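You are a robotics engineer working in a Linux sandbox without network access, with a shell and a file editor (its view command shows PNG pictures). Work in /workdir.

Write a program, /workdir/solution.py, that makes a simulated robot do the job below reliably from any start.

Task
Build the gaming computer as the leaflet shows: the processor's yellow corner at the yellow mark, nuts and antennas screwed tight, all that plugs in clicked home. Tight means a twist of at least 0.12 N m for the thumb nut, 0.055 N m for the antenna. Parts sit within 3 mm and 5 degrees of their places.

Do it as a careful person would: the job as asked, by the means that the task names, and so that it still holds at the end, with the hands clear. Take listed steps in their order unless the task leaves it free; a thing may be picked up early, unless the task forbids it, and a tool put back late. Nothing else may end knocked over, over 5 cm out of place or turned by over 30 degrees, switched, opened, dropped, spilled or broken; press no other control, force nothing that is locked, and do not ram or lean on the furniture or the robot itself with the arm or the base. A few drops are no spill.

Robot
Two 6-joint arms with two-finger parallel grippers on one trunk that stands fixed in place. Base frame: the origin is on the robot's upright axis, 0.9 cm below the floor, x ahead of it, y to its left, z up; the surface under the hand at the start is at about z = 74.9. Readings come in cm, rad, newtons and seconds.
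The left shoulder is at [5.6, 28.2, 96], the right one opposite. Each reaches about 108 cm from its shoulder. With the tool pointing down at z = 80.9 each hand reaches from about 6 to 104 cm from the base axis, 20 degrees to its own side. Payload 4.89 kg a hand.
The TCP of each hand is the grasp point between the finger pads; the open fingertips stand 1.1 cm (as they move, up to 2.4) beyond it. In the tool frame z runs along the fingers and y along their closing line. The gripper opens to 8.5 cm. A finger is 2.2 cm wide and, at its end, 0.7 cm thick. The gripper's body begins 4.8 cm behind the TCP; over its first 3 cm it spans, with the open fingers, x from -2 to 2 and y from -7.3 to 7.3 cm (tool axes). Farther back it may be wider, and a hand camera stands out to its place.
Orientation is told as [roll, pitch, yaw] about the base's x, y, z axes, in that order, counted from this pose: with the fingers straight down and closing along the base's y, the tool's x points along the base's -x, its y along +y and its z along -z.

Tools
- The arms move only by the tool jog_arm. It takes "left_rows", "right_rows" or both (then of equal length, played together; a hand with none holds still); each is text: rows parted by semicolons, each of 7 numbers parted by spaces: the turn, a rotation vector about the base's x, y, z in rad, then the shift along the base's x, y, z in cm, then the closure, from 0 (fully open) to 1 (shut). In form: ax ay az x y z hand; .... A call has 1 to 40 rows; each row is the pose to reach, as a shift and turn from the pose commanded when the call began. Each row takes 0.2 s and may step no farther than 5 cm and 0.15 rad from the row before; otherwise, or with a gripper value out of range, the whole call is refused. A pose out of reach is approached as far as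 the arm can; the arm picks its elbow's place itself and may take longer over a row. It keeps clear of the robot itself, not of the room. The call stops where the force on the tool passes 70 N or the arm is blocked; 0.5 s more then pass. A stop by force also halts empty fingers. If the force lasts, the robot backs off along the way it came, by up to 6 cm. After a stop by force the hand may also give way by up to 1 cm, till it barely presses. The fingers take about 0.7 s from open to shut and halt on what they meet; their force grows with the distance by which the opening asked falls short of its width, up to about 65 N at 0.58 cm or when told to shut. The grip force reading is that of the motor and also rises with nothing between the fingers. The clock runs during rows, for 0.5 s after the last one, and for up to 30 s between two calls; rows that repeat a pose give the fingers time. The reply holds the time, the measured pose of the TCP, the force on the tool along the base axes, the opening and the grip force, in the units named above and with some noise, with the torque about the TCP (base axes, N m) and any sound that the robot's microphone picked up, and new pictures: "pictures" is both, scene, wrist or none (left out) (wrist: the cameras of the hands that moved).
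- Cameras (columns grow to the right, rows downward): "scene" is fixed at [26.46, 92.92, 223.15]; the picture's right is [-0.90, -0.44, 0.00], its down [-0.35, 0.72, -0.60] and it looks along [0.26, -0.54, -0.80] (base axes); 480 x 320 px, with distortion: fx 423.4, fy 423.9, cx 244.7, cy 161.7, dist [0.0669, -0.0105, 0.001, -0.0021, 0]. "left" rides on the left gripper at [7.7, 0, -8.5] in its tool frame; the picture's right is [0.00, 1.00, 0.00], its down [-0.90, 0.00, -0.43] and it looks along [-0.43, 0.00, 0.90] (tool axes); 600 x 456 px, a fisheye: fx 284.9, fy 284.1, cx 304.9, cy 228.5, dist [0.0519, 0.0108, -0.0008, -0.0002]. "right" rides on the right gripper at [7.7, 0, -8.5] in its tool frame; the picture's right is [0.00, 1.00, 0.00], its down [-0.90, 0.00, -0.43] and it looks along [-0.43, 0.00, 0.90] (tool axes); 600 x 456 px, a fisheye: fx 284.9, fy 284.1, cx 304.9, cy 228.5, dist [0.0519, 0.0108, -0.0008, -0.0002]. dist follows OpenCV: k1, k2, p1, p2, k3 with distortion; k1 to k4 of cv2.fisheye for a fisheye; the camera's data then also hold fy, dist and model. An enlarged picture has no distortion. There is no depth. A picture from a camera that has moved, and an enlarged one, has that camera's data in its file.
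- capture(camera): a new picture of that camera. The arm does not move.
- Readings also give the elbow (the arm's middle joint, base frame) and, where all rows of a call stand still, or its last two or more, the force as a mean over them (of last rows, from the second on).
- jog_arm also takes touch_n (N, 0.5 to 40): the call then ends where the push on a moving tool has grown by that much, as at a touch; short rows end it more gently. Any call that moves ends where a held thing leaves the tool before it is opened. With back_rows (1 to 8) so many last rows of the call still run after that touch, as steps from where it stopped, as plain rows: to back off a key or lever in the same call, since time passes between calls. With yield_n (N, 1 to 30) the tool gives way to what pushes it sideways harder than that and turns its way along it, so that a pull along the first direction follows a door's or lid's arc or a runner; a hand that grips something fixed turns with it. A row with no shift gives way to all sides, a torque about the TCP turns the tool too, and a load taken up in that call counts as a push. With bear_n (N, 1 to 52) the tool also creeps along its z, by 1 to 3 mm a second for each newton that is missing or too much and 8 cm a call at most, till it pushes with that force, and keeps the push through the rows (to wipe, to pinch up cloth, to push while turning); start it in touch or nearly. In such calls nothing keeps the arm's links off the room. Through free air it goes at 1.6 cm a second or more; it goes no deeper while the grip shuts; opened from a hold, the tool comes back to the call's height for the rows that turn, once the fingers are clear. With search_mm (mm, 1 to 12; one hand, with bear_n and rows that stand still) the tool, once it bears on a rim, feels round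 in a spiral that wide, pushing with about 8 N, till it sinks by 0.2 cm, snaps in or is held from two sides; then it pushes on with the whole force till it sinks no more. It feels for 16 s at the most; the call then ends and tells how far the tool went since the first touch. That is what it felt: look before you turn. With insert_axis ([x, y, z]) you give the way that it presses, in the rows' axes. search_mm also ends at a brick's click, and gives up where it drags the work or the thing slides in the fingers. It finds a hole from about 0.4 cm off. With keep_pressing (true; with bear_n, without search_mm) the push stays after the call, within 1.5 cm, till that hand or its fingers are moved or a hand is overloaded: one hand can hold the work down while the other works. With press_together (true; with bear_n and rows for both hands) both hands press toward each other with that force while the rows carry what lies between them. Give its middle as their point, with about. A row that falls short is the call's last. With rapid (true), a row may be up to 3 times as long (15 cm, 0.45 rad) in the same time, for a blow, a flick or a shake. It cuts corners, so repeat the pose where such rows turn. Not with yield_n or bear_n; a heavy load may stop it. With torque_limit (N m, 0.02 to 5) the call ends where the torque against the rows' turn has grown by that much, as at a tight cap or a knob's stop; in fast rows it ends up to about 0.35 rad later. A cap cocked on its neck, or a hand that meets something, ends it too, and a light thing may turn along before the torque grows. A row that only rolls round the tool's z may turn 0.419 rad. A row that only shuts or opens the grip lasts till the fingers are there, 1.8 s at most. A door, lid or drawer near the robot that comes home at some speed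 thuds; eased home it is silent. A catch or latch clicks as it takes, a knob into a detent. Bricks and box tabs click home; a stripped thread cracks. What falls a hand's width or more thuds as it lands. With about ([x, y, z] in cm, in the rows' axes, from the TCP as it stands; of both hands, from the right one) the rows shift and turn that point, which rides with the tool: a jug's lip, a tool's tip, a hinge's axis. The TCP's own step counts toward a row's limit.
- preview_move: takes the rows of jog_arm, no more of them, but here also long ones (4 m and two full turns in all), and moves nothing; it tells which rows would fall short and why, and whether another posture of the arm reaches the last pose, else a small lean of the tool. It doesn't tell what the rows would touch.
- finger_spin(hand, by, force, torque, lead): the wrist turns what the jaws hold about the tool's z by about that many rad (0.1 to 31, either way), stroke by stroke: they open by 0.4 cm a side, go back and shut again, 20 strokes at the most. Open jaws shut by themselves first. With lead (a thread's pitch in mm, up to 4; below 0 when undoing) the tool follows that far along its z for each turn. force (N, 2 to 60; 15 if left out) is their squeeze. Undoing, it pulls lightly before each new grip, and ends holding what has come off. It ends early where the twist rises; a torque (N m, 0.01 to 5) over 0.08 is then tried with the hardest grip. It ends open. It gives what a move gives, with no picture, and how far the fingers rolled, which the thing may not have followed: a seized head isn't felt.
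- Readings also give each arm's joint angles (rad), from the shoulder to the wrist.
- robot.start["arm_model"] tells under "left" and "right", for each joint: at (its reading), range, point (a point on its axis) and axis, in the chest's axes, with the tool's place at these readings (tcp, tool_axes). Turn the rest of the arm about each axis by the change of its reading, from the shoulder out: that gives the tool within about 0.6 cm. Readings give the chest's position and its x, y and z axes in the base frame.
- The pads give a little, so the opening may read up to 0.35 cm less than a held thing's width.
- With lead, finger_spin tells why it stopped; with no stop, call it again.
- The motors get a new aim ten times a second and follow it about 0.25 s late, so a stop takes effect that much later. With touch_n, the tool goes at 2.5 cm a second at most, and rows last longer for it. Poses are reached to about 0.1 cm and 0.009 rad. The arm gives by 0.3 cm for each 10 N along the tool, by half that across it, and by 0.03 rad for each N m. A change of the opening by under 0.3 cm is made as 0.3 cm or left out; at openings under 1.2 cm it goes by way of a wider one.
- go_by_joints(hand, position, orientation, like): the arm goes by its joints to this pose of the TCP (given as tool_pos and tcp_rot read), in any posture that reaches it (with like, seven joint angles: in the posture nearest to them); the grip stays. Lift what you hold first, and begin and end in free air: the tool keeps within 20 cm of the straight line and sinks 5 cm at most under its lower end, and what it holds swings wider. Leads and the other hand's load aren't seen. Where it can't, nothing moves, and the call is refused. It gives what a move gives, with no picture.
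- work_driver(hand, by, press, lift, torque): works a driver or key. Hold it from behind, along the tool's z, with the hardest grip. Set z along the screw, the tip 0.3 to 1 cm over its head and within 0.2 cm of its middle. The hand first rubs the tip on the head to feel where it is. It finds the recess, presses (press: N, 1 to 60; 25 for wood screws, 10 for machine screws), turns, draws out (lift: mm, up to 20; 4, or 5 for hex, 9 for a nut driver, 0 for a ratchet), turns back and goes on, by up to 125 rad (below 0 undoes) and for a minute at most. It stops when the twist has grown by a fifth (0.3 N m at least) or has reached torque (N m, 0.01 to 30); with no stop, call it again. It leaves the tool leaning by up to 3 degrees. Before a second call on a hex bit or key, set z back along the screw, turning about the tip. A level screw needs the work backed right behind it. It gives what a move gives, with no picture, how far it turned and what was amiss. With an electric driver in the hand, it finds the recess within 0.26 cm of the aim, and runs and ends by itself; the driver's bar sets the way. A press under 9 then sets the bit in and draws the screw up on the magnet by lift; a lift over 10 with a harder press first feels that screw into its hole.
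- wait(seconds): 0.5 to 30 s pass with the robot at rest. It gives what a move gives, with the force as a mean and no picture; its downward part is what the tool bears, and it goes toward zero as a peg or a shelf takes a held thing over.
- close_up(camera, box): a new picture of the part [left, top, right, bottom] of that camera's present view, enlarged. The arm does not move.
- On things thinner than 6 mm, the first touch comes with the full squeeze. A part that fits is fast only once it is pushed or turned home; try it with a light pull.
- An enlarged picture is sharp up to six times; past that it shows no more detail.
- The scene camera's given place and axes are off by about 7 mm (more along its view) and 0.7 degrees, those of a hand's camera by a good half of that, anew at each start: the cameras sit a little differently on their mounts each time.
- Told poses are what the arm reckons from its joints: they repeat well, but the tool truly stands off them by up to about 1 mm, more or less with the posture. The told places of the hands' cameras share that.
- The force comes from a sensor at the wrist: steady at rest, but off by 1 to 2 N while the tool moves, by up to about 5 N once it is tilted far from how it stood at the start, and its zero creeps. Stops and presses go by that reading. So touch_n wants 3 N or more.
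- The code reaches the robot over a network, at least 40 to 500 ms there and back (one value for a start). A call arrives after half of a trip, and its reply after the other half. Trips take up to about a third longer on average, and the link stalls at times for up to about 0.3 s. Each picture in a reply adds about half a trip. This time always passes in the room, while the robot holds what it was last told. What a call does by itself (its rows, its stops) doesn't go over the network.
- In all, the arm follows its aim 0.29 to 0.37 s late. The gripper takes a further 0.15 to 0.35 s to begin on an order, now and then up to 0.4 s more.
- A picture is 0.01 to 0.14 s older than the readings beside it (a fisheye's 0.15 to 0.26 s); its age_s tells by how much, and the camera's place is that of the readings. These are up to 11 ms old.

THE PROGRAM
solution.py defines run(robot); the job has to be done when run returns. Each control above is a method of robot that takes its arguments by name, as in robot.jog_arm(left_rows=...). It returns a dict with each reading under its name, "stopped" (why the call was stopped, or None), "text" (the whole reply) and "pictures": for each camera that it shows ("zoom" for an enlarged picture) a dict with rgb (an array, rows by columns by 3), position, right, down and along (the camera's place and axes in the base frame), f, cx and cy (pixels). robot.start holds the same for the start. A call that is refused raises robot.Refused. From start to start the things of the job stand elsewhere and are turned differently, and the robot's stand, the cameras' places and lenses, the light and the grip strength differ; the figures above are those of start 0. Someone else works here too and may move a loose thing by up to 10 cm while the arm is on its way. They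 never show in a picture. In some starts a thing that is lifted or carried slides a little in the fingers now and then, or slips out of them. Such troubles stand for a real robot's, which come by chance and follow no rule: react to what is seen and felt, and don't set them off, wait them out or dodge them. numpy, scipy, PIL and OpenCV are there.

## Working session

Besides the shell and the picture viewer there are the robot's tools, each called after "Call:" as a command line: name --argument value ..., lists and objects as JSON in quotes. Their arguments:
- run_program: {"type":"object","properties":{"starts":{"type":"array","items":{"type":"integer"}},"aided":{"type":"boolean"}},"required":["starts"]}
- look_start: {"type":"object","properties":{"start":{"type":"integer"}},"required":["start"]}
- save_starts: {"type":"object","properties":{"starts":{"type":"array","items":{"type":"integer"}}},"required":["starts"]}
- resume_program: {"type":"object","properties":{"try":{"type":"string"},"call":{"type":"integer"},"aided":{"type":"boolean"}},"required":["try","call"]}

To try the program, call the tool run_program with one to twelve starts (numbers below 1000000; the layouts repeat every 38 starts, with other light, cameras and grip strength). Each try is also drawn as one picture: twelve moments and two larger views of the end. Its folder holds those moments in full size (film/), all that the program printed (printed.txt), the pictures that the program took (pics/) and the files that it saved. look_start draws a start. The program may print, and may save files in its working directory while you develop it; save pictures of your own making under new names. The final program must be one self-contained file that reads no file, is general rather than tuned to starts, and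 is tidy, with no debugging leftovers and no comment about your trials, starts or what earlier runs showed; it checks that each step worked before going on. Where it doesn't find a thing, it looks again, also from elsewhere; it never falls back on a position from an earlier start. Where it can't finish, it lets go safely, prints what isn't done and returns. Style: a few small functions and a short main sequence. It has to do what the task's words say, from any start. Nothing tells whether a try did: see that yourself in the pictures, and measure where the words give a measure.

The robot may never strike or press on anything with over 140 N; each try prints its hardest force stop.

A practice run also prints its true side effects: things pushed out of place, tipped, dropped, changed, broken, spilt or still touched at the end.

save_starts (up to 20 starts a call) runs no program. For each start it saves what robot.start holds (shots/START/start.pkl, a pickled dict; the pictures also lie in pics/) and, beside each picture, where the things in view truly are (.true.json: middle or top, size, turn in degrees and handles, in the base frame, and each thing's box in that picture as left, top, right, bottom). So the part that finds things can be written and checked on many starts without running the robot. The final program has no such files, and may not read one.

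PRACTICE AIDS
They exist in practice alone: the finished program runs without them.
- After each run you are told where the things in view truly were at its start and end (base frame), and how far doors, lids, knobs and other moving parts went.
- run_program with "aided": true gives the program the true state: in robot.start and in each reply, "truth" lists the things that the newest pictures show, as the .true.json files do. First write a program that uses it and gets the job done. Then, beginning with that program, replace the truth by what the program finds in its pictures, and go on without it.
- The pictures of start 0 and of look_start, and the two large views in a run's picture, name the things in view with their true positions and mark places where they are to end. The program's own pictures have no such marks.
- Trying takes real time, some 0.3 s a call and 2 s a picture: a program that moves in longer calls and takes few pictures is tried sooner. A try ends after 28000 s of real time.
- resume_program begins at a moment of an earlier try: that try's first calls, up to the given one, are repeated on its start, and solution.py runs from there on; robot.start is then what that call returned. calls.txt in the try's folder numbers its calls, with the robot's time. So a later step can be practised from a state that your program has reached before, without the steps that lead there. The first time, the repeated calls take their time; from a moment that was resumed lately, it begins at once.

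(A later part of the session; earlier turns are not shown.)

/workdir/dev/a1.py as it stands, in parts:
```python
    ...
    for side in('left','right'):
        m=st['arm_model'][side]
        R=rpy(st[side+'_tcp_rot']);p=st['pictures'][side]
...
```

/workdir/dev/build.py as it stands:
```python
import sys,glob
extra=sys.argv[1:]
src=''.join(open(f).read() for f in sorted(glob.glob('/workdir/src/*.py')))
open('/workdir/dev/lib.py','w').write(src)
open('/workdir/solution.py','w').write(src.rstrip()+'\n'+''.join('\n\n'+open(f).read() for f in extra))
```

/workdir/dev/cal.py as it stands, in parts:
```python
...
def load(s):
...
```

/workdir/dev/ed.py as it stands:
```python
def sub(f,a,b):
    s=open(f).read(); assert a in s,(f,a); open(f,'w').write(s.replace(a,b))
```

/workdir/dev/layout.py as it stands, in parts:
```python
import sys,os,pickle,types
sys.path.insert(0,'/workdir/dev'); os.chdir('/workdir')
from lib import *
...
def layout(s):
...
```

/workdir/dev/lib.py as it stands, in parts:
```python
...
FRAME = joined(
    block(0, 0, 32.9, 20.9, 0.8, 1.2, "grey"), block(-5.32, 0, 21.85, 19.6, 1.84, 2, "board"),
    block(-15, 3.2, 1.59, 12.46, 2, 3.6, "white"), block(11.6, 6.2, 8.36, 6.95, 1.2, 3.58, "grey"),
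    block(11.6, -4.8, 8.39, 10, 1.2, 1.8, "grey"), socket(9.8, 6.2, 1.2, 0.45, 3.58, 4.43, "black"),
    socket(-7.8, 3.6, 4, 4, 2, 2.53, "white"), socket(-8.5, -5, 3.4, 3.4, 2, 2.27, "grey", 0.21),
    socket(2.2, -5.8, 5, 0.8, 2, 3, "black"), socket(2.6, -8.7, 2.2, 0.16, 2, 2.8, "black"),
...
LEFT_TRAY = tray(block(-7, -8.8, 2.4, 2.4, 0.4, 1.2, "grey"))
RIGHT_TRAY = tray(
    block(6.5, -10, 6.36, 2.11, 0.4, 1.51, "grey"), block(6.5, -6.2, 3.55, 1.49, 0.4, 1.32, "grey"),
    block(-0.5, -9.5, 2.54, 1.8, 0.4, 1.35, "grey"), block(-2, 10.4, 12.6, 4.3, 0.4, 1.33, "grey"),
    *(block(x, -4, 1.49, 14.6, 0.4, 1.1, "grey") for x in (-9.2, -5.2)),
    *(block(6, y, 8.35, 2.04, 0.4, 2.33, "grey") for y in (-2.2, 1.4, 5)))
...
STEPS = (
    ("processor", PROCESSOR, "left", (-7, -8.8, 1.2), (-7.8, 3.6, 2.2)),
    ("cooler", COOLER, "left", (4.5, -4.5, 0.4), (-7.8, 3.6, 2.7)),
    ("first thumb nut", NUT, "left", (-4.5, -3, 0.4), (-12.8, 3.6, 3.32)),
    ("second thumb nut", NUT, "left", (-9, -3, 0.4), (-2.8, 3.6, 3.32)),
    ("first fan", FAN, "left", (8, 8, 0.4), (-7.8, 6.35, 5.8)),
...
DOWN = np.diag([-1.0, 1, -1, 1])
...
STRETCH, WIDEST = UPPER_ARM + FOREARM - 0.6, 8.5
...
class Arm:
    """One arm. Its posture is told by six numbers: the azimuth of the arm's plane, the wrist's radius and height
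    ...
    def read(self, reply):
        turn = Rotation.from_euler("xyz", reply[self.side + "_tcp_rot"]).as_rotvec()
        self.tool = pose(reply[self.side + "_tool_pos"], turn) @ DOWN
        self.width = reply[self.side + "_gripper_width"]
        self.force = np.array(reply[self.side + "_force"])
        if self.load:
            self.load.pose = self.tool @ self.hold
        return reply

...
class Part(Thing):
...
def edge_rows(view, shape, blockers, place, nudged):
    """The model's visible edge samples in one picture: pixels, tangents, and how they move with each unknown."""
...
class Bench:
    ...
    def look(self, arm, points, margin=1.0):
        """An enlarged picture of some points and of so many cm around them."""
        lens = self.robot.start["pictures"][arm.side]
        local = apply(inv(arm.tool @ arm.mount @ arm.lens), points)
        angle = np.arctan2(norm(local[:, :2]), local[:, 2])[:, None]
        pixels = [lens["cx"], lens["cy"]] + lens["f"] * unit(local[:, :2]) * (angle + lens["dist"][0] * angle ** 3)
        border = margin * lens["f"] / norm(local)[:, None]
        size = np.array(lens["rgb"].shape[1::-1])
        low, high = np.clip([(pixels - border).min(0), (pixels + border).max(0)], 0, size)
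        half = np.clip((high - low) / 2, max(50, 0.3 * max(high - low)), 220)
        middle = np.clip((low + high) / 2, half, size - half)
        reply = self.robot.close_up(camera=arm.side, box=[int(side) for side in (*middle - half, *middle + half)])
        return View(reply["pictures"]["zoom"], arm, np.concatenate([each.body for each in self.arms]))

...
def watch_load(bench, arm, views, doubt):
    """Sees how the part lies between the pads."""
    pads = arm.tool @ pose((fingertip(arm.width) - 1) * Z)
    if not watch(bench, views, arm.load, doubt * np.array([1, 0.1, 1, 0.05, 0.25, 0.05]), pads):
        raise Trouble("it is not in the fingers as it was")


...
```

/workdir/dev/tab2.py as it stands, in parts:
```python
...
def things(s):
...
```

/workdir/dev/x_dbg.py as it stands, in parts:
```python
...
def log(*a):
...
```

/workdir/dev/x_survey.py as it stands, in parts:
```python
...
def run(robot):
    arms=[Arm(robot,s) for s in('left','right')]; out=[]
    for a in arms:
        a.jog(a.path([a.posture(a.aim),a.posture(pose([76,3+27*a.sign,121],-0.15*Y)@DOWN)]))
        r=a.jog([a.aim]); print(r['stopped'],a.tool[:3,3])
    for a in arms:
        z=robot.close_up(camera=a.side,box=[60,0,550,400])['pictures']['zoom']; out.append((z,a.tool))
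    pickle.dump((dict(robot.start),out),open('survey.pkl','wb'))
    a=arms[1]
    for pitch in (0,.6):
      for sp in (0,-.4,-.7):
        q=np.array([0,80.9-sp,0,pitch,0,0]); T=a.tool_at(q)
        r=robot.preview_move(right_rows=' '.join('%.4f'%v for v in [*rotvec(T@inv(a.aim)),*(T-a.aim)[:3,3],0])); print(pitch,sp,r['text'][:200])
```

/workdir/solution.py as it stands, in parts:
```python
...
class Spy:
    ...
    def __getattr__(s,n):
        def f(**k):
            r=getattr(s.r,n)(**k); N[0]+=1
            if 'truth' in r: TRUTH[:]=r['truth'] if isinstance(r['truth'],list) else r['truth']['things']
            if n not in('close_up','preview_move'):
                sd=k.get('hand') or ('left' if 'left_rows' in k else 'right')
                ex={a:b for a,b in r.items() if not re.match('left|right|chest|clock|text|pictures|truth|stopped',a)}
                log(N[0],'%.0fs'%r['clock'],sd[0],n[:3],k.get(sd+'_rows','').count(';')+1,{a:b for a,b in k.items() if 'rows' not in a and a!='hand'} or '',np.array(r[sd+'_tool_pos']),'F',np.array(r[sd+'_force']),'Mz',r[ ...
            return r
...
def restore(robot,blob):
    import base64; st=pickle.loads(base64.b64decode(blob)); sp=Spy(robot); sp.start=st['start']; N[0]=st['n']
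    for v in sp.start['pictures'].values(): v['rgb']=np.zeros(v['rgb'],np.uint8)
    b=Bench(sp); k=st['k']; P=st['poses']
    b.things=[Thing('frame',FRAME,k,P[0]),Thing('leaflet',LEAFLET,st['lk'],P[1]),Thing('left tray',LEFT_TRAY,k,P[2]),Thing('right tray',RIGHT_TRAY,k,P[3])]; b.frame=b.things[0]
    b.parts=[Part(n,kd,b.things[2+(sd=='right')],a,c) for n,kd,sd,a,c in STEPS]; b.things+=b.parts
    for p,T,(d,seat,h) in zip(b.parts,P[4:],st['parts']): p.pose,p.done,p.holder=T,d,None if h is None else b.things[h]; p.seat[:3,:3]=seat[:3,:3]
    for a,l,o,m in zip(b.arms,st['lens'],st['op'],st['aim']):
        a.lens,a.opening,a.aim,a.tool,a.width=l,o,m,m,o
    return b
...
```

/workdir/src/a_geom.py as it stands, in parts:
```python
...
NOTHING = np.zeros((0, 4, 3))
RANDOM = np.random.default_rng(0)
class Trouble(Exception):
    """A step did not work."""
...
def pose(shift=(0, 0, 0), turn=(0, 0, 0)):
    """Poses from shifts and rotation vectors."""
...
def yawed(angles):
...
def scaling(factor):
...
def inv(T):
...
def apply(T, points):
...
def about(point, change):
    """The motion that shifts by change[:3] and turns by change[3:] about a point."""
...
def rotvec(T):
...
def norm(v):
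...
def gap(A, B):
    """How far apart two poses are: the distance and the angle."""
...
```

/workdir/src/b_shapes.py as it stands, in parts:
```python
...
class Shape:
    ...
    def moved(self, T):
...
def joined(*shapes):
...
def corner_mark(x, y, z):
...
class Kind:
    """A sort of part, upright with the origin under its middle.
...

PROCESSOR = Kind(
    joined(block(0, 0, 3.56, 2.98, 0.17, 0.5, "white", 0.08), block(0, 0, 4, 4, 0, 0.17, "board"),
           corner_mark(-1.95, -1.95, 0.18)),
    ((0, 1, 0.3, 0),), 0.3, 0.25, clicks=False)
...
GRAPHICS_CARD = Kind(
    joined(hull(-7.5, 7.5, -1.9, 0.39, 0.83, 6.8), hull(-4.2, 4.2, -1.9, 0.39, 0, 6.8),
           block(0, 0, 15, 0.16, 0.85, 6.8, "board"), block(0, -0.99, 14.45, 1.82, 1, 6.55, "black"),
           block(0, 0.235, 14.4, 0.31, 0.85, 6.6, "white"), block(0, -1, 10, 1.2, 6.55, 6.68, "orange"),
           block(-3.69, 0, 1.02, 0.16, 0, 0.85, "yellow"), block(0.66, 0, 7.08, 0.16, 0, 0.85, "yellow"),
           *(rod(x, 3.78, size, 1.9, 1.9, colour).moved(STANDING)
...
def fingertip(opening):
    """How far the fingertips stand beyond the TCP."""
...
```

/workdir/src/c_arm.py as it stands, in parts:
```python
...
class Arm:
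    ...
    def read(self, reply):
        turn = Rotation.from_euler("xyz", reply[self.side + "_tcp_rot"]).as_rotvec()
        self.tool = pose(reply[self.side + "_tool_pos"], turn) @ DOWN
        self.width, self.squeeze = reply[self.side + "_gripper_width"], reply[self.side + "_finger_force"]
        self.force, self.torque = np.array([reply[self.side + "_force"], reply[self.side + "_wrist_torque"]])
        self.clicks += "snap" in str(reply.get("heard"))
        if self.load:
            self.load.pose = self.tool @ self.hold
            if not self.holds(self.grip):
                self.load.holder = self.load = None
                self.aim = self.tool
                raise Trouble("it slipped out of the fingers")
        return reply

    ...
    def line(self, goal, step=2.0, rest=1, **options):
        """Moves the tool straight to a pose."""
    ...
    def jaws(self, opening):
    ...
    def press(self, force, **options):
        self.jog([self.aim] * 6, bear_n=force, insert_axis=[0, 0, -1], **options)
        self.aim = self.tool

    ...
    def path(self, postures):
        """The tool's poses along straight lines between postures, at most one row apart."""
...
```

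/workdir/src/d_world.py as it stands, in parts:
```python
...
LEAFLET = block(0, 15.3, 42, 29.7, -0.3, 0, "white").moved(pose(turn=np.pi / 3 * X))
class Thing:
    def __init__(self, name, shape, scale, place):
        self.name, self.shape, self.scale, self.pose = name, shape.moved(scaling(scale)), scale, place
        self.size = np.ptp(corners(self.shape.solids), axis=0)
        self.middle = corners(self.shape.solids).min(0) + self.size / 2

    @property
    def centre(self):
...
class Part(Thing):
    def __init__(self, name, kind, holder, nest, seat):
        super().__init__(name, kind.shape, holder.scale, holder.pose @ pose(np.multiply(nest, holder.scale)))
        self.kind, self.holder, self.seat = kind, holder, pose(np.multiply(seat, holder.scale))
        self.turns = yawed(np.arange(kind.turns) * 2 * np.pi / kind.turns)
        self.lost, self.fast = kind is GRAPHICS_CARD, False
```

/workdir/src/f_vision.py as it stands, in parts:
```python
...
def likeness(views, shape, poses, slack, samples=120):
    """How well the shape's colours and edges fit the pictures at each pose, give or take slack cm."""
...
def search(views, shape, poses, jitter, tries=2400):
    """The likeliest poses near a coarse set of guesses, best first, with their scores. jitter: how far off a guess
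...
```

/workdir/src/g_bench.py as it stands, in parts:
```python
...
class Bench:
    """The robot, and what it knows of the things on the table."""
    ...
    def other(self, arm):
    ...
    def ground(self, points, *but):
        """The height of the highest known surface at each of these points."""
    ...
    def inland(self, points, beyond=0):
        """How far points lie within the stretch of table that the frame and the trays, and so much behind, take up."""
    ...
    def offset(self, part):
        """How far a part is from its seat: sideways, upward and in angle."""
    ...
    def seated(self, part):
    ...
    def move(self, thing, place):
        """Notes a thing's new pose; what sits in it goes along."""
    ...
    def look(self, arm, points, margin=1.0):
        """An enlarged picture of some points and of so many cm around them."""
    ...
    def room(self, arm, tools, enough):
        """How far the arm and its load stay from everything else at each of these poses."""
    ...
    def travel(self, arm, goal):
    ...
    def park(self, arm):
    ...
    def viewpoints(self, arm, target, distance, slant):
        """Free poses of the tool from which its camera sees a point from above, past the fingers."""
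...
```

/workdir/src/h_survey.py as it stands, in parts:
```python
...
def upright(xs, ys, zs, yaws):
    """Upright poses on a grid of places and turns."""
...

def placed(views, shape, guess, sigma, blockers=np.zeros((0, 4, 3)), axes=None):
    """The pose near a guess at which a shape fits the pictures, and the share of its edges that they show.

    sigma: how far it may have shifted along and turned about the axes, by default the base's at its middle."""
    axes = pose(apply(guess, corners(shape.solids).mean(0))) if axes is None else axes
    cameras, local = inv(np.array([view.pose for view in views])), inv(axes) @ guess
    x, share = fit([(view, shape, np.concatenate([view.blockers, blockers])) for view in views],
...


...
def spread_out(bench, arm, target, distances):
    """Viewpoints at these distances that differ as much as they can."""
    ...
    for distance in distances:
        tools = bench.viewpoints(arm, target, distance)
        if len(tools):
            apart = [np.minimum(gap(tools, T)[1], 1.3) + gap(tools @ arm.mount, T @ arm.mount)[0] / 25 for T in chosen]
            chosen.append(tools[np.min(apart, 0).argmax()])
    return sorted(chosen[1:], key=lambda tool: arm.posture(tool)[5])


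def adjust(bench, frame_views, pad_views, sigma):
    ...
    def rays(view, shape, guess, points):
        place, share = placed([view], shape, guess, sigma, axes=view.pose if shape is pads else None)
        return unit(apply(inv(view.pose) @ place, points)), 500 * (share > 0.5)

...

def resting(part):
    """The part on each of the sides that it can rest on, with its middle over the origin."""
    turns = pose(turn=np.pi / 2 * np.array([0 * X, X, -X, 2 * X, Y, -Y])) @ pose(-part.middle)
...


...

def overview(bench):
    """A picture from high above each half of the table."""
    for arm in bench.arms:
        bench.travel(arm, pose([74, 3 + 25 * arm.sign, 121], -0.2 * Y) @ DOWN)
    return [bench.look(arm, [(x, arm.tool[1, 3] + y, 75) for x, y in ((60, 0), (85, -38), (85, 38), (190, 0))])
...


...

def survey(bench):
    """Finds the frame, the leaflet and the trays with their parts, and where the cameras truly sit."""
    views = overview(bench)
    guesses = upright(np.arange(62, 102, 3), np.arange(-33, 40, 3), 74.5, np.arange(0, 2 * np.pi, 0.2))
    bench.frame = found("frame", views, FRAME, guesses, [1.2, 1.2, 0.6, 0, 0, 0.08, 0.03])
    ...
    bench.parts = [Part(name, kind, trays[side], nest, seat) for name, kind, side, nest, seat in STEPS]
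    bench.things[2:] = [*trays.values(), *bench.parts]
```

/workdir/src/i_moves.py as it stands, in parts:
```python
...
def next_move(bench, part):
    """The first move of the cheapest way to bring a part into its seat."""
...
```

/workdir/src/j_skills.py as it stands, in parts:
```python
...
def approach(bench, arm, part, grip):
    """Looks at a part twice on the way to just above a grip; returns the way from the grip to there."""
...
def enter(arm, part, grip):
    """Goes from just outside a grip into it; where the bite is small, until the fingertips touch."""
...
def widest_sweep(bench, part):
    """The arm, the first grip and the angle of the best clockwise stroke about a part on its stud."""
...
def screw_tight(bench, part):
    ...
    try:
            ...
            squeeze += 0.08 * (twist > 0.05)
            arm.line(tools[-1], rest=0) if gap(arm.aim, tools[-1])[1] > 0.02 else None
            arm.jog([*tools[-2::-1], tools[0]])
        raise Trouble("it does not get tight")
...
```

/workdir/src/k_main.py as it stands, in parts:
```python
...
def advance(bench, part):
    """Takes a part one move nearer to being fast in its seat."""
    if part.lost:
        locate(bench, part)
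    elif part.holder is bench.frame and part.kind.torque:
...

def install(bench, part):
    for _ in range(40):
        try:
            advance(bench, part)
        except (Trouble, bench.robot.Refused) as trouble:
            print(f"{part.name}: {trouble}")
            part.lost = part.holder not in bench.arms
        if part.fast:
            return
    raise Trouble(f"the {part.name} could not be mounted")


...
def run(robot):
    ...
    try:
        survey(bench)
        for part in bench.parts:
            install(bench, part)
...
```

```bash
cd /workdir; python - <<'E'
import sys; sys.path.insert(0,'dev')
from ed import sub
f='src/h_survey.py'
s=open(f).read()
a,b=s.index('def resting('),s.index('def overview(')
s=s[:a]+s[b:]
open(f,'w').write(s)
sub(f,"blockers=np.zeros((0, 4, 3))","blockers=NOTHING")
sub(f,"500 * (share > 0.5)","500 * (share > 0.33)")
sub(f,'''        tools = bench.viewpoints(arm, target, distance)
        if len(tools):
            apart = [np.minimum(gap(tools, T)[1], 1.3) + gap(tools @ arm.mount, T @ arm.mount)[0] / 25 for T in chosen]
            chosen.append(tools[np.min(apart, 0).argmax()])
''','''        for stretch in (1, 1.3, 1.7):
            tools = bench.viewpoints(arm, target, distance * stretch, 0.6 * stretch)
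            if len(tools) > 5:
                break
        else:
            raise Trouble("the camera finds no place to look from")
        apart = [np.minimum(gap(tools, T)[1], 1.3) + gap(tools @ arm.mount, T @ arm.mount)[0] / 25 for T in chosen]
        chosen.append(tools[np.min(apart, 0).argmax()])
''')
sub(f,'''def overview(bench):
    """A picture from high above each half of the table."""
    for arm in bench.arms:
        bench.travel(arm, pose([74, 3 + 25 * arm.sign, 121], -0.2 * Y) @ DOWN)''','''def overview(bench, shift):
    """A picture from high above each half of the table."""
    for arm in bench.arms:
        bench.travel(arm, pose(shift + [74, 3 + 25 * arm.sign, 121], -0.2 * Y) @ DOWN)''')
sub(f,'''def survey(bench):
    """Finds the frame, the leaflet and the trays with their parts, and where the cameras truly sit."""
    views = overview(bench)
''','''def survey(bench, views):
    """Finds the frame, the leaflet and the trays with their parts, and where the cameras truly sit."""
''')
sub(f,'''    bench.things[2:] = [*trays.values(), *bench.parts]
''','''    bench.trays, bench.things[2:] = [*trays.values()], [*trays.values(), *bench.parts]


def look_around(bench):
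    for shift in (0 * X, 8 * Z - 8 * X, 10 * Y - 4 * X, -10 * Y - 4 * X):
        try:
            return survey(bench, overview(bench, shift))
        except Trouble as trouble:
            print(f"Looking again: {trouble}")
    raise Trouble("the things of the job were not found")
''')
sub('src/d_world.py',"self.lost, self.fast = kind is GRAPHICS_CARD, False","self.lost, self.strayed, self.fast = kind is GRAPHICS_CARD, False, False")
sub('src/d_world.py',"+ self.size / 2\n","+ self.size / 2\n        self.lost = False\n")
sub('src/j_skills.py',"            arm.line(tools[-1], rest=0) if gap(arm.aim, tools[-1])[1] > 0.02 else None\n","")
sub('src/k_main.py','''    if part.lost:
        locate''','''    if bench.frame.lost:
        refind(bench, bench.frame)
    elif part.lost:
        locate''')
sub('src/k_main.py',"        survey(bench)\n","        look_around(bench)\n")
sub('src/k_main.py','''    for _ in range(40):
        try:
            advance(bench, part)
        except (Trouble, bench.robot.Refused) as trouble:
            print(f"{part.name}: {trouble}")
            part.lost = part.holder not in bench.arms
        if part.fast:
            return
    raise Trouble(f"the {part.name} could not be mounted")
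''','''    patience = 50
    while not part.fast:
        if patience < 0:
            raise Trouble(f"the {part.name} could not be mounted")
        try:
            advance(bench, part)
            patience -= 1
        except (Trouble, bench.robot.Refused) as trouble:
            print(f"Trying the {part.name} again: {trouble}")
            part.lost = part.holder not in bench.arms
            patience -= 5
''')
E
cat > src/h_track.py <<'E'
# ------------------------------------------------------------------------------------------------ keeping track

def judged(bench, views, thing, guess, sigma, axes=None):
    """A score for how well the pictures show a thing near a guess, and its pose there."""
    blockers = np.concatenate([other.cores for other in bench.things if other is not thing])
    place, share = placed(views, thing.shape, guess, sigma, blockers, axes)
    return share + likeness(views, thing.shape, place[None], 0.05, 900)[0] / 4, place


def watch(bench, views, thing, sigma, axes=None):
    """Moves a thing's model onto its pictures, if they show it near where it was."""
    score, place = judged(bench, views, thing, thing.pose, sigma, axes)
    if score < (0.6 if thing is bench.frame else 1.3):
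        wide = judged(bench, views, thing, thing.pose, np.multiply(sigma, 4), axes)
        score, place = wide if wide[0] > score + 0.12 else (score, place)
    thing.lost = score < 0.4
    if thing.lost:
        raise Trouble(f"the {thing.name} is not where it was")
    bench.move(thing, place)


def watch_frame(bench, view, doubt):
    watch(bench, [view], bench.frame, doubt * np.array([1, 1, 0.5, 0, 0, 0.05]))


def watch_load(bench, arm, view, doubt):
    """Sees how the part lies between the pads."""
    part, pads = arm.load, arm.tool @ pose((fingertip(arm.width) - 1) * Z)
    sigma = doubt * np.array([1, 0.1, 1, 0.05, 0.25, 0.05])
    try:
        watch(bench, [view], part, sigma, pads)
    except Trouble:
        guesses = pads @ about(0 * X, RANDOM.normal(size=(9000, 6)) * [1, 0, 1, 0, 0.5, 0]) @ inv(pads) @ part.pose
        view = bench.look(arm, [pads[:3, 3]], 0.6 * norm(part.size))
        bench.move(part, guesses[likeness([view], part.shape, guesses, 0.2, 300).argmax()])
        watch(bench, [view], part, 2 * sigma, pads)
    distance, angle = gap(arm.grip.tool, inv(arm.hold))
    if distance > 0.4 or angle > 0.1:
        arm.grip = replace(arm.grip, tool=inv(arm.hold))
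        raise Trouble("it has slid in the fingers")


def check_corner(views, part):
    """Makes sure at which corner the processor has its yellow mark."""
    places = part.pose @ yawed([0, np.pi])
    here, opposite = likeness(views, PROCESSOR_MARK.moved(scaling(part.scale)), places, 0.05)
    if opposite > here + 0.5:
        part.pose = places[1]
        raise Trouble("its yellow corner lies the other way")


def views_of(bench, point, radius, distances):
    """Pictures of all within a radius of a point, from these distances and from different sides."""
    arm, views = min(bench.arms, key=lambda each: norm(each.base - point)), []
    bench.park(bench.other(arm))
    for tool in spread_out(bench, arm, point, distances):
        bench.travel(arm, tool)
        if not arm.load and arm.opening < WIDEST:
            arm.jaws(WIDEST)
        views.append(bench.look(arm, [point], radius))
    return views


def refind(bench, holder):
    """Finds the frame or a tray anew, with all that is in it."""
    views, span, foot = views_of(bench, holder.centre, 24, (42,)), np.arange(-12, 13, 2), holder.pose[:3, 3]
    filled = joined(holder.shape, *(part.shape.moved(inv(holder.pose) @ part.pose) for part in bench.parts
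                                    if part.holder is holder and not part.lost))
    guesses = pose(foot) @ upright(span, span, 0, np.arange(-5, 6) * 0.15) @ pose(-foot) @ holder.pose
    rough = search(views, filled, guesses, [1, 1, 0, 0, 0, 0.06, 0])[0][0]
    place, share = placed(views, filled, rough, [0.2, 0.2, 0, 0, 0, 0.01])
    if share < 0.3:
        raise Trouble(f"the {holder.name} is not to be seen")
    bench.move(holder, place)
    holder.lost = False


def resting(part):
    """The part on each of the sides that it can rest on, with its middle over the origin."""
    turns = pose(turn=np.pi / 2 * np.array([0 * X, X, 2 * X, -X, Y, -Y])) @ pose(-part.middle)
    heights = abs(turns[:, 2, :3]) @ part.size
    steady = (heights < 2.4 * heights.min()) & (np.arange(6) < (3 if part.kind.torque else 6)) | (np.arange(6) == 0)
    return (pose(np.outer(heights / 2, Z)) @ turns)[steady]


def spot(bench, views, part, middle, radius):
    """The likeliest pose of a part that rests somewhere near a point."""
    step, table = np.clip(np.sort(part.size)[1] / 3, 0.9, 1.8), bench.frame.pose[2, 3]
    span = np.arange(-radius, radius + step, step)
    points = upright(middle[0] + span, middle[1] + span, table + 0.3, 0)[:, :3, 3]
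    points = points[norm((points - middle)[:, :2]) < radius]
    raised = np.c_[points[:, :2], bench.ground(points, part)]
    guesses = pose(np.vstack([points, raised[raised[:, 2] > table + 0.8]]))
    guesses = guesses[:, None, None] @ yawed(np.arange(24) * np.pi / 12)[:, None] @ resting(part)
    return search(views, part.shape, guesses.reshape(-1, 4, 4), [step / 2, step / 2, 0.4, 0.1, 0.1, 0.1, 0])[0][0]


def sharpen(bench, views, part, guess):
    """The score and pose of the best fit near a rough guess, or near a turn of it that takes up the same room."""
    turns = Rotation.create_group("O").as_rotvec()
    turns = about(part.middle, np.c_[0 * turns, turns][np.argsort(norm(turns))])
    fits = []
    for turn in turns[(abs(np.log(abs(turns[:, :3, :3]) @ part.size / part.size)) < 0.05).all(1)]:
        rough = search(views, part.shape, (guess @ turn)[None], [0.4, 0.4, 0.3, 0.07, 0.07, 0.05, 0], 600)[0][0]
        fits.append(judged(bench, views, part, rough, [0.3, 0.3, 0.3, 0.05, 0.05, 0.05], rough @ pose(part.middle)))
    return max(fits, key=lambda each: each[0] + 0.05 * (each is fits[0]))


def views_for(bench, part, point, radius, distance):
    """Two pictures in which to look for a part, with its twin left out."""
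    views = views_of(bench, point, radius + norm(part.size) / 2, (distance, distance))
    twins = [other.solids for other in bench.parts if other.kind is part.kind and other is not part]
    for view in views:
        view.blockers = np.concatenate([view.blockers, *twins])
    return views


def locate(bench, part):
    """Finds a part: first where it was, then ever farther off."""
    if part.holder:
        refind(bench, part.holder)
    table = bench.frame.pose[2, 3]
    last = np.r_[part.centre[:2], table + 2]
    others = upright(np.arange(66, 112, 15), np.arange(-64, 65, 16), table + 2, 0)[:, :3, 3]
    others = sorted(others[bench.inland(others, 20) > -4], key=lambda point: norm(point - last))
    for middle in [last, *others]:
        views = views_for(bench, part, middle, 11, 36)
        score, place = judged(bench, views, part, part.pose, [0.3, 0.3, 0.2, 0.03, 0.03, 0.03])
        if score < 1:
            elsewhere = sharpen(bench, views, part, spot(bench, views, part, middle, 13))
            score, place = elsewhere if elsewhere[0] > score + 0.15 else (score, place)
        if score > 0.55:
            score, place = sharpen(bench, views_for(bench, part, apply(place, part.middle), 1.5, 21), part, place)
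        if score > 0.8:
            return settle_on(bench, part, place)
    raise Trouble("it is nowhere to be seen")


def settle_on(bench, part, place):
    """Notes where a part was found, and in what."""
    stayed = norm(apply(place, part.middle) - part.centre) < 0.5 and place[:3, 2] @ part.pose[:3, 2] > 0.998
    if not stayed or part.holder not in bench.trays or part.kind is GRAPHICS_CARD:
        part.pose, part.strayed = place, True
        part.holder = bench.frame if bench.seated(part) else None
    part.lost = False


E
python - <<'E'
import sys; sys.path.insert(0,'/workdir/dev')
from ed import sub
f='/workdir/src/b_shapes.py'
sub(f,'''0.17, "board"),
           corner_mark(-1.95, -1.95, 0.18)),''','''0.17, "board"), PROCESSOR_MARK),''')
sub(f,"PROCESSOR = Kind(","PROCESSOR_MARK = corner_mark(-1.95, -1.95, 0.18)\nPROCESSOR = Kind(")
E
cat > dev/sim.py <<'E'
# planner dry run on true layouts
from layout import *
import time
C=pickle.load(open('dev/cards.pk','rb'))
def bench_of(s):
    k,frame,trays,parts,arms=layout(s); b=Bench.__new__(Bench); b.arms,b.frame,b.trays,b.parts=arms,frame,[*trays.values()],parts
    b.things=[frame,*b.trays,*parts]
    if s in C: parts[11].pose=C[s]['card']; b.things.append(Thing('l',LEAFLET,1.01,C[s]['leaflet']))
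    return b
def dry(b,p):
    out=''
    for _ in range(12):
        try: m=next_move(b,p)
        except Trouble: return out+'**FAIL'
        a=m.arm; out+=a.side[0].upper()
        for x in b.arms: x.grip=None
        if m.skill is mount: return out+'%d%s'%(round(np.degrees(np.arccos(min(1,-m.grip.tool[2,2])))),'r'*(not p.kind.torque and m.goal[0][0,0]<.9))
        if m.skill is set_down: p.pose,p.holder=m.goal[0],None; out+='d%.0f'%m.cost
        if m.skill is push: out+='p%.0f/%.0f'%(np.degrees(rotvec(m.goal[1]@inv(p.pose))[2]),norm(m.goal[0][-1,:3,3]-m.goal[0][1,:3,3])); p.pose,p.holder=m.goal[1],None
        if m.skill is hand_over: p.holder=b.other(a); p.holder.grip,p.pose=m.goal; out+='h%.0f'%m.cost
    return out+'**LOOP'
if __name__=='__main__':
  only=os.environ.get('ONLY')
  for s in map(int,sys.argv[1:]):
    b=bench_of(s); out=[]
    for i,p in enumerate(b.parts):
        if not only or i==int(only):
            t0=time.time(); o=dry(b,p); p.pose=b.frame.pose@p.seat
            if p.kind.torque:
                try: a,g,sw=widest_sweep(b,p); o+='/%s%d:%d'%(a.side[0],round(np.degrees(np.arccos(min(1,-g.tool[2,2])))),round(np.degrees(sw)))
                except Trouble: o+='**NOTURN'
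            if time.time()-t0>8: o+='(%.0fs)'%(time.time()-t0)
            out.append(p.name.split()[-1][:2]+':'+o)
        p.pose,p.holder=b.frame.pose@p.seat,b.frame
    print(s,*out,flush=True)
E
python dev/build.py; export OMP_NUM_THREADS=1; python dev/sim.py 0 5 & python dev/sim.py 18 3; wait
```

```text
Traceback (most recent call last):
  File "/workdir/dev/sim.py", line 28, in <module>
    t0=time.time(); o=dry(b,p); p.pose=b.frame.pose@p.seat
                      ~~~^^^^^
  File "/workdir/dev/sim.py", line 17, in dry
    if m.skill is mount: return out+'%d%s'%(round(np.degrees(np.arccos(min(1,-m.grip.tool[2,2])))),'r'*(not p.kind.torque and m.goal[0][0,0]<.9))
                                                                                                   ~~~^^~~~~~~~~~~~~~~~~~~~~~~~~~~~~~~~~~~~~~~~~
TypeError: can't multiply sequence by non-int of type 'numpy.bool'
Traceback (most recent call last):
  File "/workdir/dev/sim.py", line 28, in <module>
    t0=time.time(); o=dry(b,p); p.pose=b.frame.pose@p.seat
                      ~~~^^^^^
  File "/workdir/dev/sim.py", line 17, in dry
    if m.skill is mount: return out+'%d%s'%(round(np.degrees(np.arccos(min(1,-m.grip.tool[2,2])))),'r'*(not p.kind.torque and m.goal[0][0,0]<.9))
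                                                                                                   ~~~^^~~~~~~~~~~~~~~~~~~~~~~~~~~~~~~~~~~~~~~~~
TypeError: can't multiply sequence by non-int of type 'numpy.bool'
```

```bash
cd /workdir; sed -i "s/'r'\*(not p.kind.torque and m.goal\[0\]\[0,0\]<.9)/'r'*bool(not p.kind.torque and m.goal[0][0,0]<.9)/" dev/sim.py; export OMP_NUM_THREADS=1; python dev/sim.py 0 5 6 2>&1 | tail -5 & python dev/sim.py 18 3 19 2>&1 | tail -5; wait
```

```text
18 pr:Ld7R23 co:L15 nu:L23/l30:90 nu:L7/l23:135 fa:L23 fa:L15 si:L0 st:R7 st:R0 mo:R7 ca:R0 ca:R23 dr:R0 dr:R0 dr:R0 ke:R0 an:L38/l53:75 an:L15/l30:120
3 pr:L0 co:L0 nu:L0/l0:195 nu:L0/l0:195 fa:L0 fa:L0 si:L0 st:R0 st:R0 mo:R0 ca:R0 ca:Rh7L0 dr:R15 dr:R23 dr:R15 ke:R15 an:L0/l0:195 an:L0/l0:195
19 pr:L0 co:L0 nu:L0/l0:195 nu:L0/l0:195 fa:L0 fa:L7 si:L0 st:L15 st:L15 mo:Rd3L0 ca:Rh12L45 ca:Rp-20/6Rp-6/3Rh7L0 dr:R30 dr:R30 dr:R30 ke:L23 an:L0/r0:195 an:L0/r0:195
0 pr:L0 co:L0 nu:L0/l0:195 nu:L0/l0:195 fa:L0 fa:L0 si:L0 st:R0 st:R15 mo:R0 ca:R0 ca:R30 dr:R0 dr:R0 dr:R0 ke:R0 an:L0/l0:195 an:L0/l0:195
5 pr:L8 co:L23 nu:L23/r30:90 nu:L7/r0:195 fa:L15 fa:L23 si:L15 st:R0 st:R0 mo:R7 ca:R7 ca:R38 dr:R0 dr:R0 dr:R0 ke:R0 an:L38/r38:105 an:L23/l38:105
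6 pr:L8 co:L15 nu:L23/l30:105 nu:L7/l0:195 fa:L23 fa:L15 si:L0 st:L30 st:L45 mo:Rd3L0 ca:Rh15Lh8R30 ca:**FAIL(10s) dr:R0 dr:R23r dr:R23r ke:R7 an:L30/l45:90 an:L15/l30:105
```

```bash
cd /workdir; export OMP_NUM_THREADS=1 ONLY=11; python dev/sim.py 1 4 7 8 10 11 12 13 14 2>&1 | tail -12 & python dev/sim.py 15 16 17 20 21 22 23 24 2>&1 | tail -12; wait
```

```text
1 ca:Rp-25/7Rp-25/7Rh8L15
4 ca:Rp-15/5Rp-13/5Rh7L0
7 ca:Rp-15/4Rp-15/5Rh7L0
8 ca:Rh6L0
10 ca:Rp-13/5Rp-16/5Rp-13/5Rh8L8(10s)
11 ca:Rh7L8
12 ca:Rh7L0
13 ca:Rp-16/5Rh7L8
14 ca:Lh8R0
15 ca:Rp-24/6Rp-12/3Rh7L8
16 ca:Rh7L8
17 ca:Rp-6/4Rp-6/4Rp-7/2Rp-9/3Rp-2/1Rp-13/5Rh8L0(39s)
20 ca:Rh7L0
21 ca:Rh11Lh4R15
22 ca:Rp3/1Rp6/2Lh8R8
23 ca:Rp9/4Rp1/4Lh8R8
24 ca:Rh10Lh4R0
```

```bash
cd /workdir; cat > dev/x_dbg.py <<'E'
import pickle,re,time,types,traceback
np.set_printoptions(precision=2,suppress=True,linewidth=220)
N=[0]; TRUTH=[]; CASES=[]
def log(*a):
    s=re.sub(r'\s+',' ',' '.join(map(str,a))).replace('[ ','[').replace(' ]',']')
    with open('log.txt','a') as f: print(re.sub(r'(?<![\d.])0\.(?=\d)','.',s),file=f)
def true_off(thing,place):
    c=apply(place,thing.middle); L=[t for t in TRUTH if thing.name.split()[-1] in t['name'] and 'centre' in t]
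    if not L: return ''
    t=min(L,key=lambda t:norm(c-t['centre'])); return 'TRUE %s tilt %s'%((t['centre']-c).round(2),t.get('tilt'))
def overlay(bench,views,thing,place,tag):
  for i,v in enumerate(views):
    im=np.ascontiguousarray(v.rgb[...,::-1]); P=inv(v.pose)@place; blockers=np.concatenate([o.cores for o in bench.things if o is not thing])
    try:
        px,tn,*_=edge_rows(v,thing.shape,np.concatenate([blockers,v.blockers]),P,[P])
        for p,t in zip(px,tn): cv2.line(im,tuple(np.rint((p-2*t)*16).astype(int).tolist()),tuple(np.rint((p+2*t)*16).astype(int).tolist()),(255,0,255),1,8,4)
    except Exception as e: pass
    cv2.imwrite('%s%04d%s_%s.jpg'%(tag,N[0],'abc'[i]*(len(views)>1),thing.name.split()[-1]),im)
def wrap(f):
    old=globals()[f.__name__[1:]]; globals()[f.__name__[1:]]=functools.wraps(old)(lambda *a,**k:f(old,*a,**k))
SC=[]
@wrap
def _placed(old,*a,**k):
    r=old(*a,**k); SC.append('%.2f'%r[1]); return r
@wrap
def _judged(old,*a,**k):
    r=old(*a,**k); SC[-1]+='/%.2f'%r[0]; return r
@wrap
def _watch(old,bench,views,thing,sigma,axes=None):
    T=thing.pose; SC.clear()
    with open('cases.pkl','ab') as f: pickle.dump(dict(n=N[0],views=[(v.n,v.pose,v.focal,v.middle,v.blockers.astype('f4')) for v in views],name=thing.name,poses=[t.pose for t in bench.things],k=bench.frame.scale,sigma=sigma,axes=axes,truth=[t for t in TRUTH if thing.name.split()[-1] in t['name']]),f)
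    try: old(bench,views,thing,sigma,axes)
    finally:
        log('watch',thing.name,*SC,thing.centre-apply(T,thing.middle),np.degrees(rotvec(thing.pose@inv(T))).round(1),true_off(thing,thing.pose))
        if thing.lost or thing is not bench.frame: overlay(bench,views[-1:],thing,thing.pose,'w')
@wrap
def _sharpen(old,bench,views,part,guess):
    SC.clear(); r=old(bench,views,part,guess); log('sharpen',*SC,apply(r[1],part.middle),'up',r[1][2,:3],true_off(part,r[1])); overlay(bench,views,part,r[1],'s'); return r
@wrap
def _adjust(old,b,*a):
    SC.clear(); old(b,*a); log('adjust',*SC,'k %.4f'%b.frame.scale,true_off(b.frame,b.frame.pose))
@wrap
def _next_move(old,b,p):
    m=old(b,p); log('plan',m.arm.side,m.skill.__name__,'%.1f'%m.cost,'' if m.grip is None else 'z %s w %.2f'%(m.grip.tool[:3,2],m.grip.width)); return m
@wrap
def _stroke(old,arm,part,grip,tools,squeeze):
    r=old(arm,part,grip,tools,squeeze); log('stroke %.3f'%r,'sq %.2f'%squeeze,len(tools)); return r
@wrap
def _inspect(old,b,a,p):
    try: old(b,a,p)
    finally: log('offset',np.array(b.offset(p)),p.fast)
@wrap
def _advance(old,b,p):
    if not any(a.load for a in b.arms): snap(b)
    try: old(b,p)
    except (Trouble,b.robot.Refused) as e: log('TROUBLE',N[0],p.name,e); raise
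@wrap
def _install(old,b,p):
    if not p.fast: log('=====',p.name,N[0]); old(b,p)
_look=Bench.look
def look(b,*a,**k):
    v=_look(b,*a,**k); v.n=N[0]; return v
Bench.look=look
_press=Arm.press
def press(a,*x,**k):
    _press(a,*x,**k)
    if a.load: log('height',np.array(B[0].offset(a.load)))
Arm.press=press
class Spy:
    def __init__(s,r): s.r=r; s.start=r.start; s.Refused=r.Refused
    def __getattr__(s,n):
        def f(**k):
            r=getattr(s.r,n)(**k); N[0]+=1
            if 'truth' in r: TRUTH[:]=r['truth'] if isinstance(r['truth'],list) else r['truth']['things']
            if n not in('close_up','preview_move'):
                sd=k.get('hand') or ('left' if 'left_rows' in k else 'right')
                ex={a[-11:]:b for a,b in r.items() if not re.match('left|right|chest|clock|text|pictures|truth|stopped',a)}
                st=(r['stopped'] or '').replace('the force on the tool changed by as much as was asked','touch').split('; the commanded')[0].replace('stopped in ','')
                log(N[0],'%.0fs'%r['clock'],sd[0],k.get(sd+'_rows','').count(';')+1,*['%s=%s'%x for x in k.items() if 'rows' not in x[0] and x[0] not in('hand','insert_axis')],np.array(r[sd+'_tool_pos']),'F',np.array(r[sd+'_force']),'Mz',r[sd+'_wrist_torque'][2],'w',r[sd+'_gripper_width'],r[sd+'_finger_force'],st[:250],ex or '',*[l for l in r['text'].split('\n') if not re.match('left|right|chest|clock|stopped|heard|the (left|right) tool went',l)])
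            return r
        return f
def snap(b):
    sp=b.robot; st=dict(start={k:v for k,v in sp.start.items() if k not in('truth','text','arm_model')},n=N[0],k=b.frame.scale,lens=[a.lens for a in b.arms],op=[a.opening for a in b.arms],aim=[a.aim for a in b.arms],poses=[t.pose for t in b.things],lk=b.things[1].scale,
       parts=[(p.fast,p.lost,p.strayed,b.things.index(p.holder) if p.holder in b.things else None) for p in b.parts])
    st['start']['pictures']={k:{a:(c.shape if a=='rgb' else c) for a,c in v.items()} for k,v in st['start']['pictures'].items()}
    with open('snaps.pkl','ab') as f: pickle.dump(st,f)
    log('snap',N[0])
B=[]
@wrap
def _look_around(old,b):
    B.append(b)
    if 'STATE' not in globals(): return old(b)
    st=STATE; k=st['k']; P=st['poses']
    b.things=[Thing('frame',FRAME,k,P[0]),Thing('leaflet',LEAFLET,st['lk'],P[1]),Thing('left tray',LEFT_TRAY,k,P[2]),Thing('right tray',RIGHT_TRAY,k,P[3])]; b.frame=b.things[0]; b.trays=b.things[2:]
    b.parts=[Part(n,kd,b.things[2+(sd=='right')],a,c) for n,kd,sd,a,c in STEPS]; b.things+=b.parts
    for p,T,(d,l,sy,h) in zip(b.parts,P[4:],st['parts']): p.pose,p.fast,p.lost,p.strayed,p.holder=T,d,l,sy,None if h is None else b.things[h]
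    for a,l,o,m in zip(b.arms,st['lens'],st['op'],st['aim']): a.lens,a.opening,a.aim,a.tool,a.width=l,o,m,m,o
@wrap
def _run(old,robot):
    sp=Spy(robot)
    if 'BLOB' in globals():
        import base64; st=globals()['STATE']=pickle.loads(base64.b64decode(BLOB)); sp.start=st['start']; N[0]=st['n']
        for v in sp.start['pictures'].values(): v['rgb']=np.zeros(v['rgb'],np.uint8)
    try: old(sp)
    except Exception: log('CRASH',traceback.format_exc()); print(traceback.format_exc()[-700:])
E
cat > dev/x_crack.py <<'E'
@wrap
def _clear_hands(old,b):
    if all(p.fast for p in b.parts):
      for p in (b.parts[17],b.parts[2]):
        a,g,sw=widest_sweep(b,p)
        if g.tool[2,2]<-.999:
            log('CRACKTEST',p.name); approach(b,a,p,g); enter(a,p,g)
            for t in (p.kind.torque,.2,.3,.45,.7,1.1):
                r=a.read(b.robot.finger_spin(hand=a.side,by=3,lead=.7,torque=t,force=20)); a.aim=a.tool
                if r.get('heard'): break
            a.shift(5*Z)
    old(b)
E
cat > dev/blob.py <<'E'
import sys,pickle,base64
def items(p):
    with open(p,'rb') as f:
        while True:
            try: yield pickle.load(f)
            except EOFError: return
if __name__=='__main__':
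    st=[s for s in items(sys.argv[1]+'/snaps.pkl') if s['n']==int(sys.argv[2])][0]
    open('/workdir/dev/x_blob.py','w').write('BLOB=%r\n'%base64.b64encode(pickle.dumps(st)))
E
python dev/build.py dev/x_dbg.py dev/x_crack.py; python -m pyflakes dev/lib.py 2>&1 | head; python -c "import solution"; ls runs/015_start2/pics | head -5
```

```text
python3.13: No module named pyflakes
000_left.json
000_left.png
000_right.json
000_right.png
000_scene.json
```

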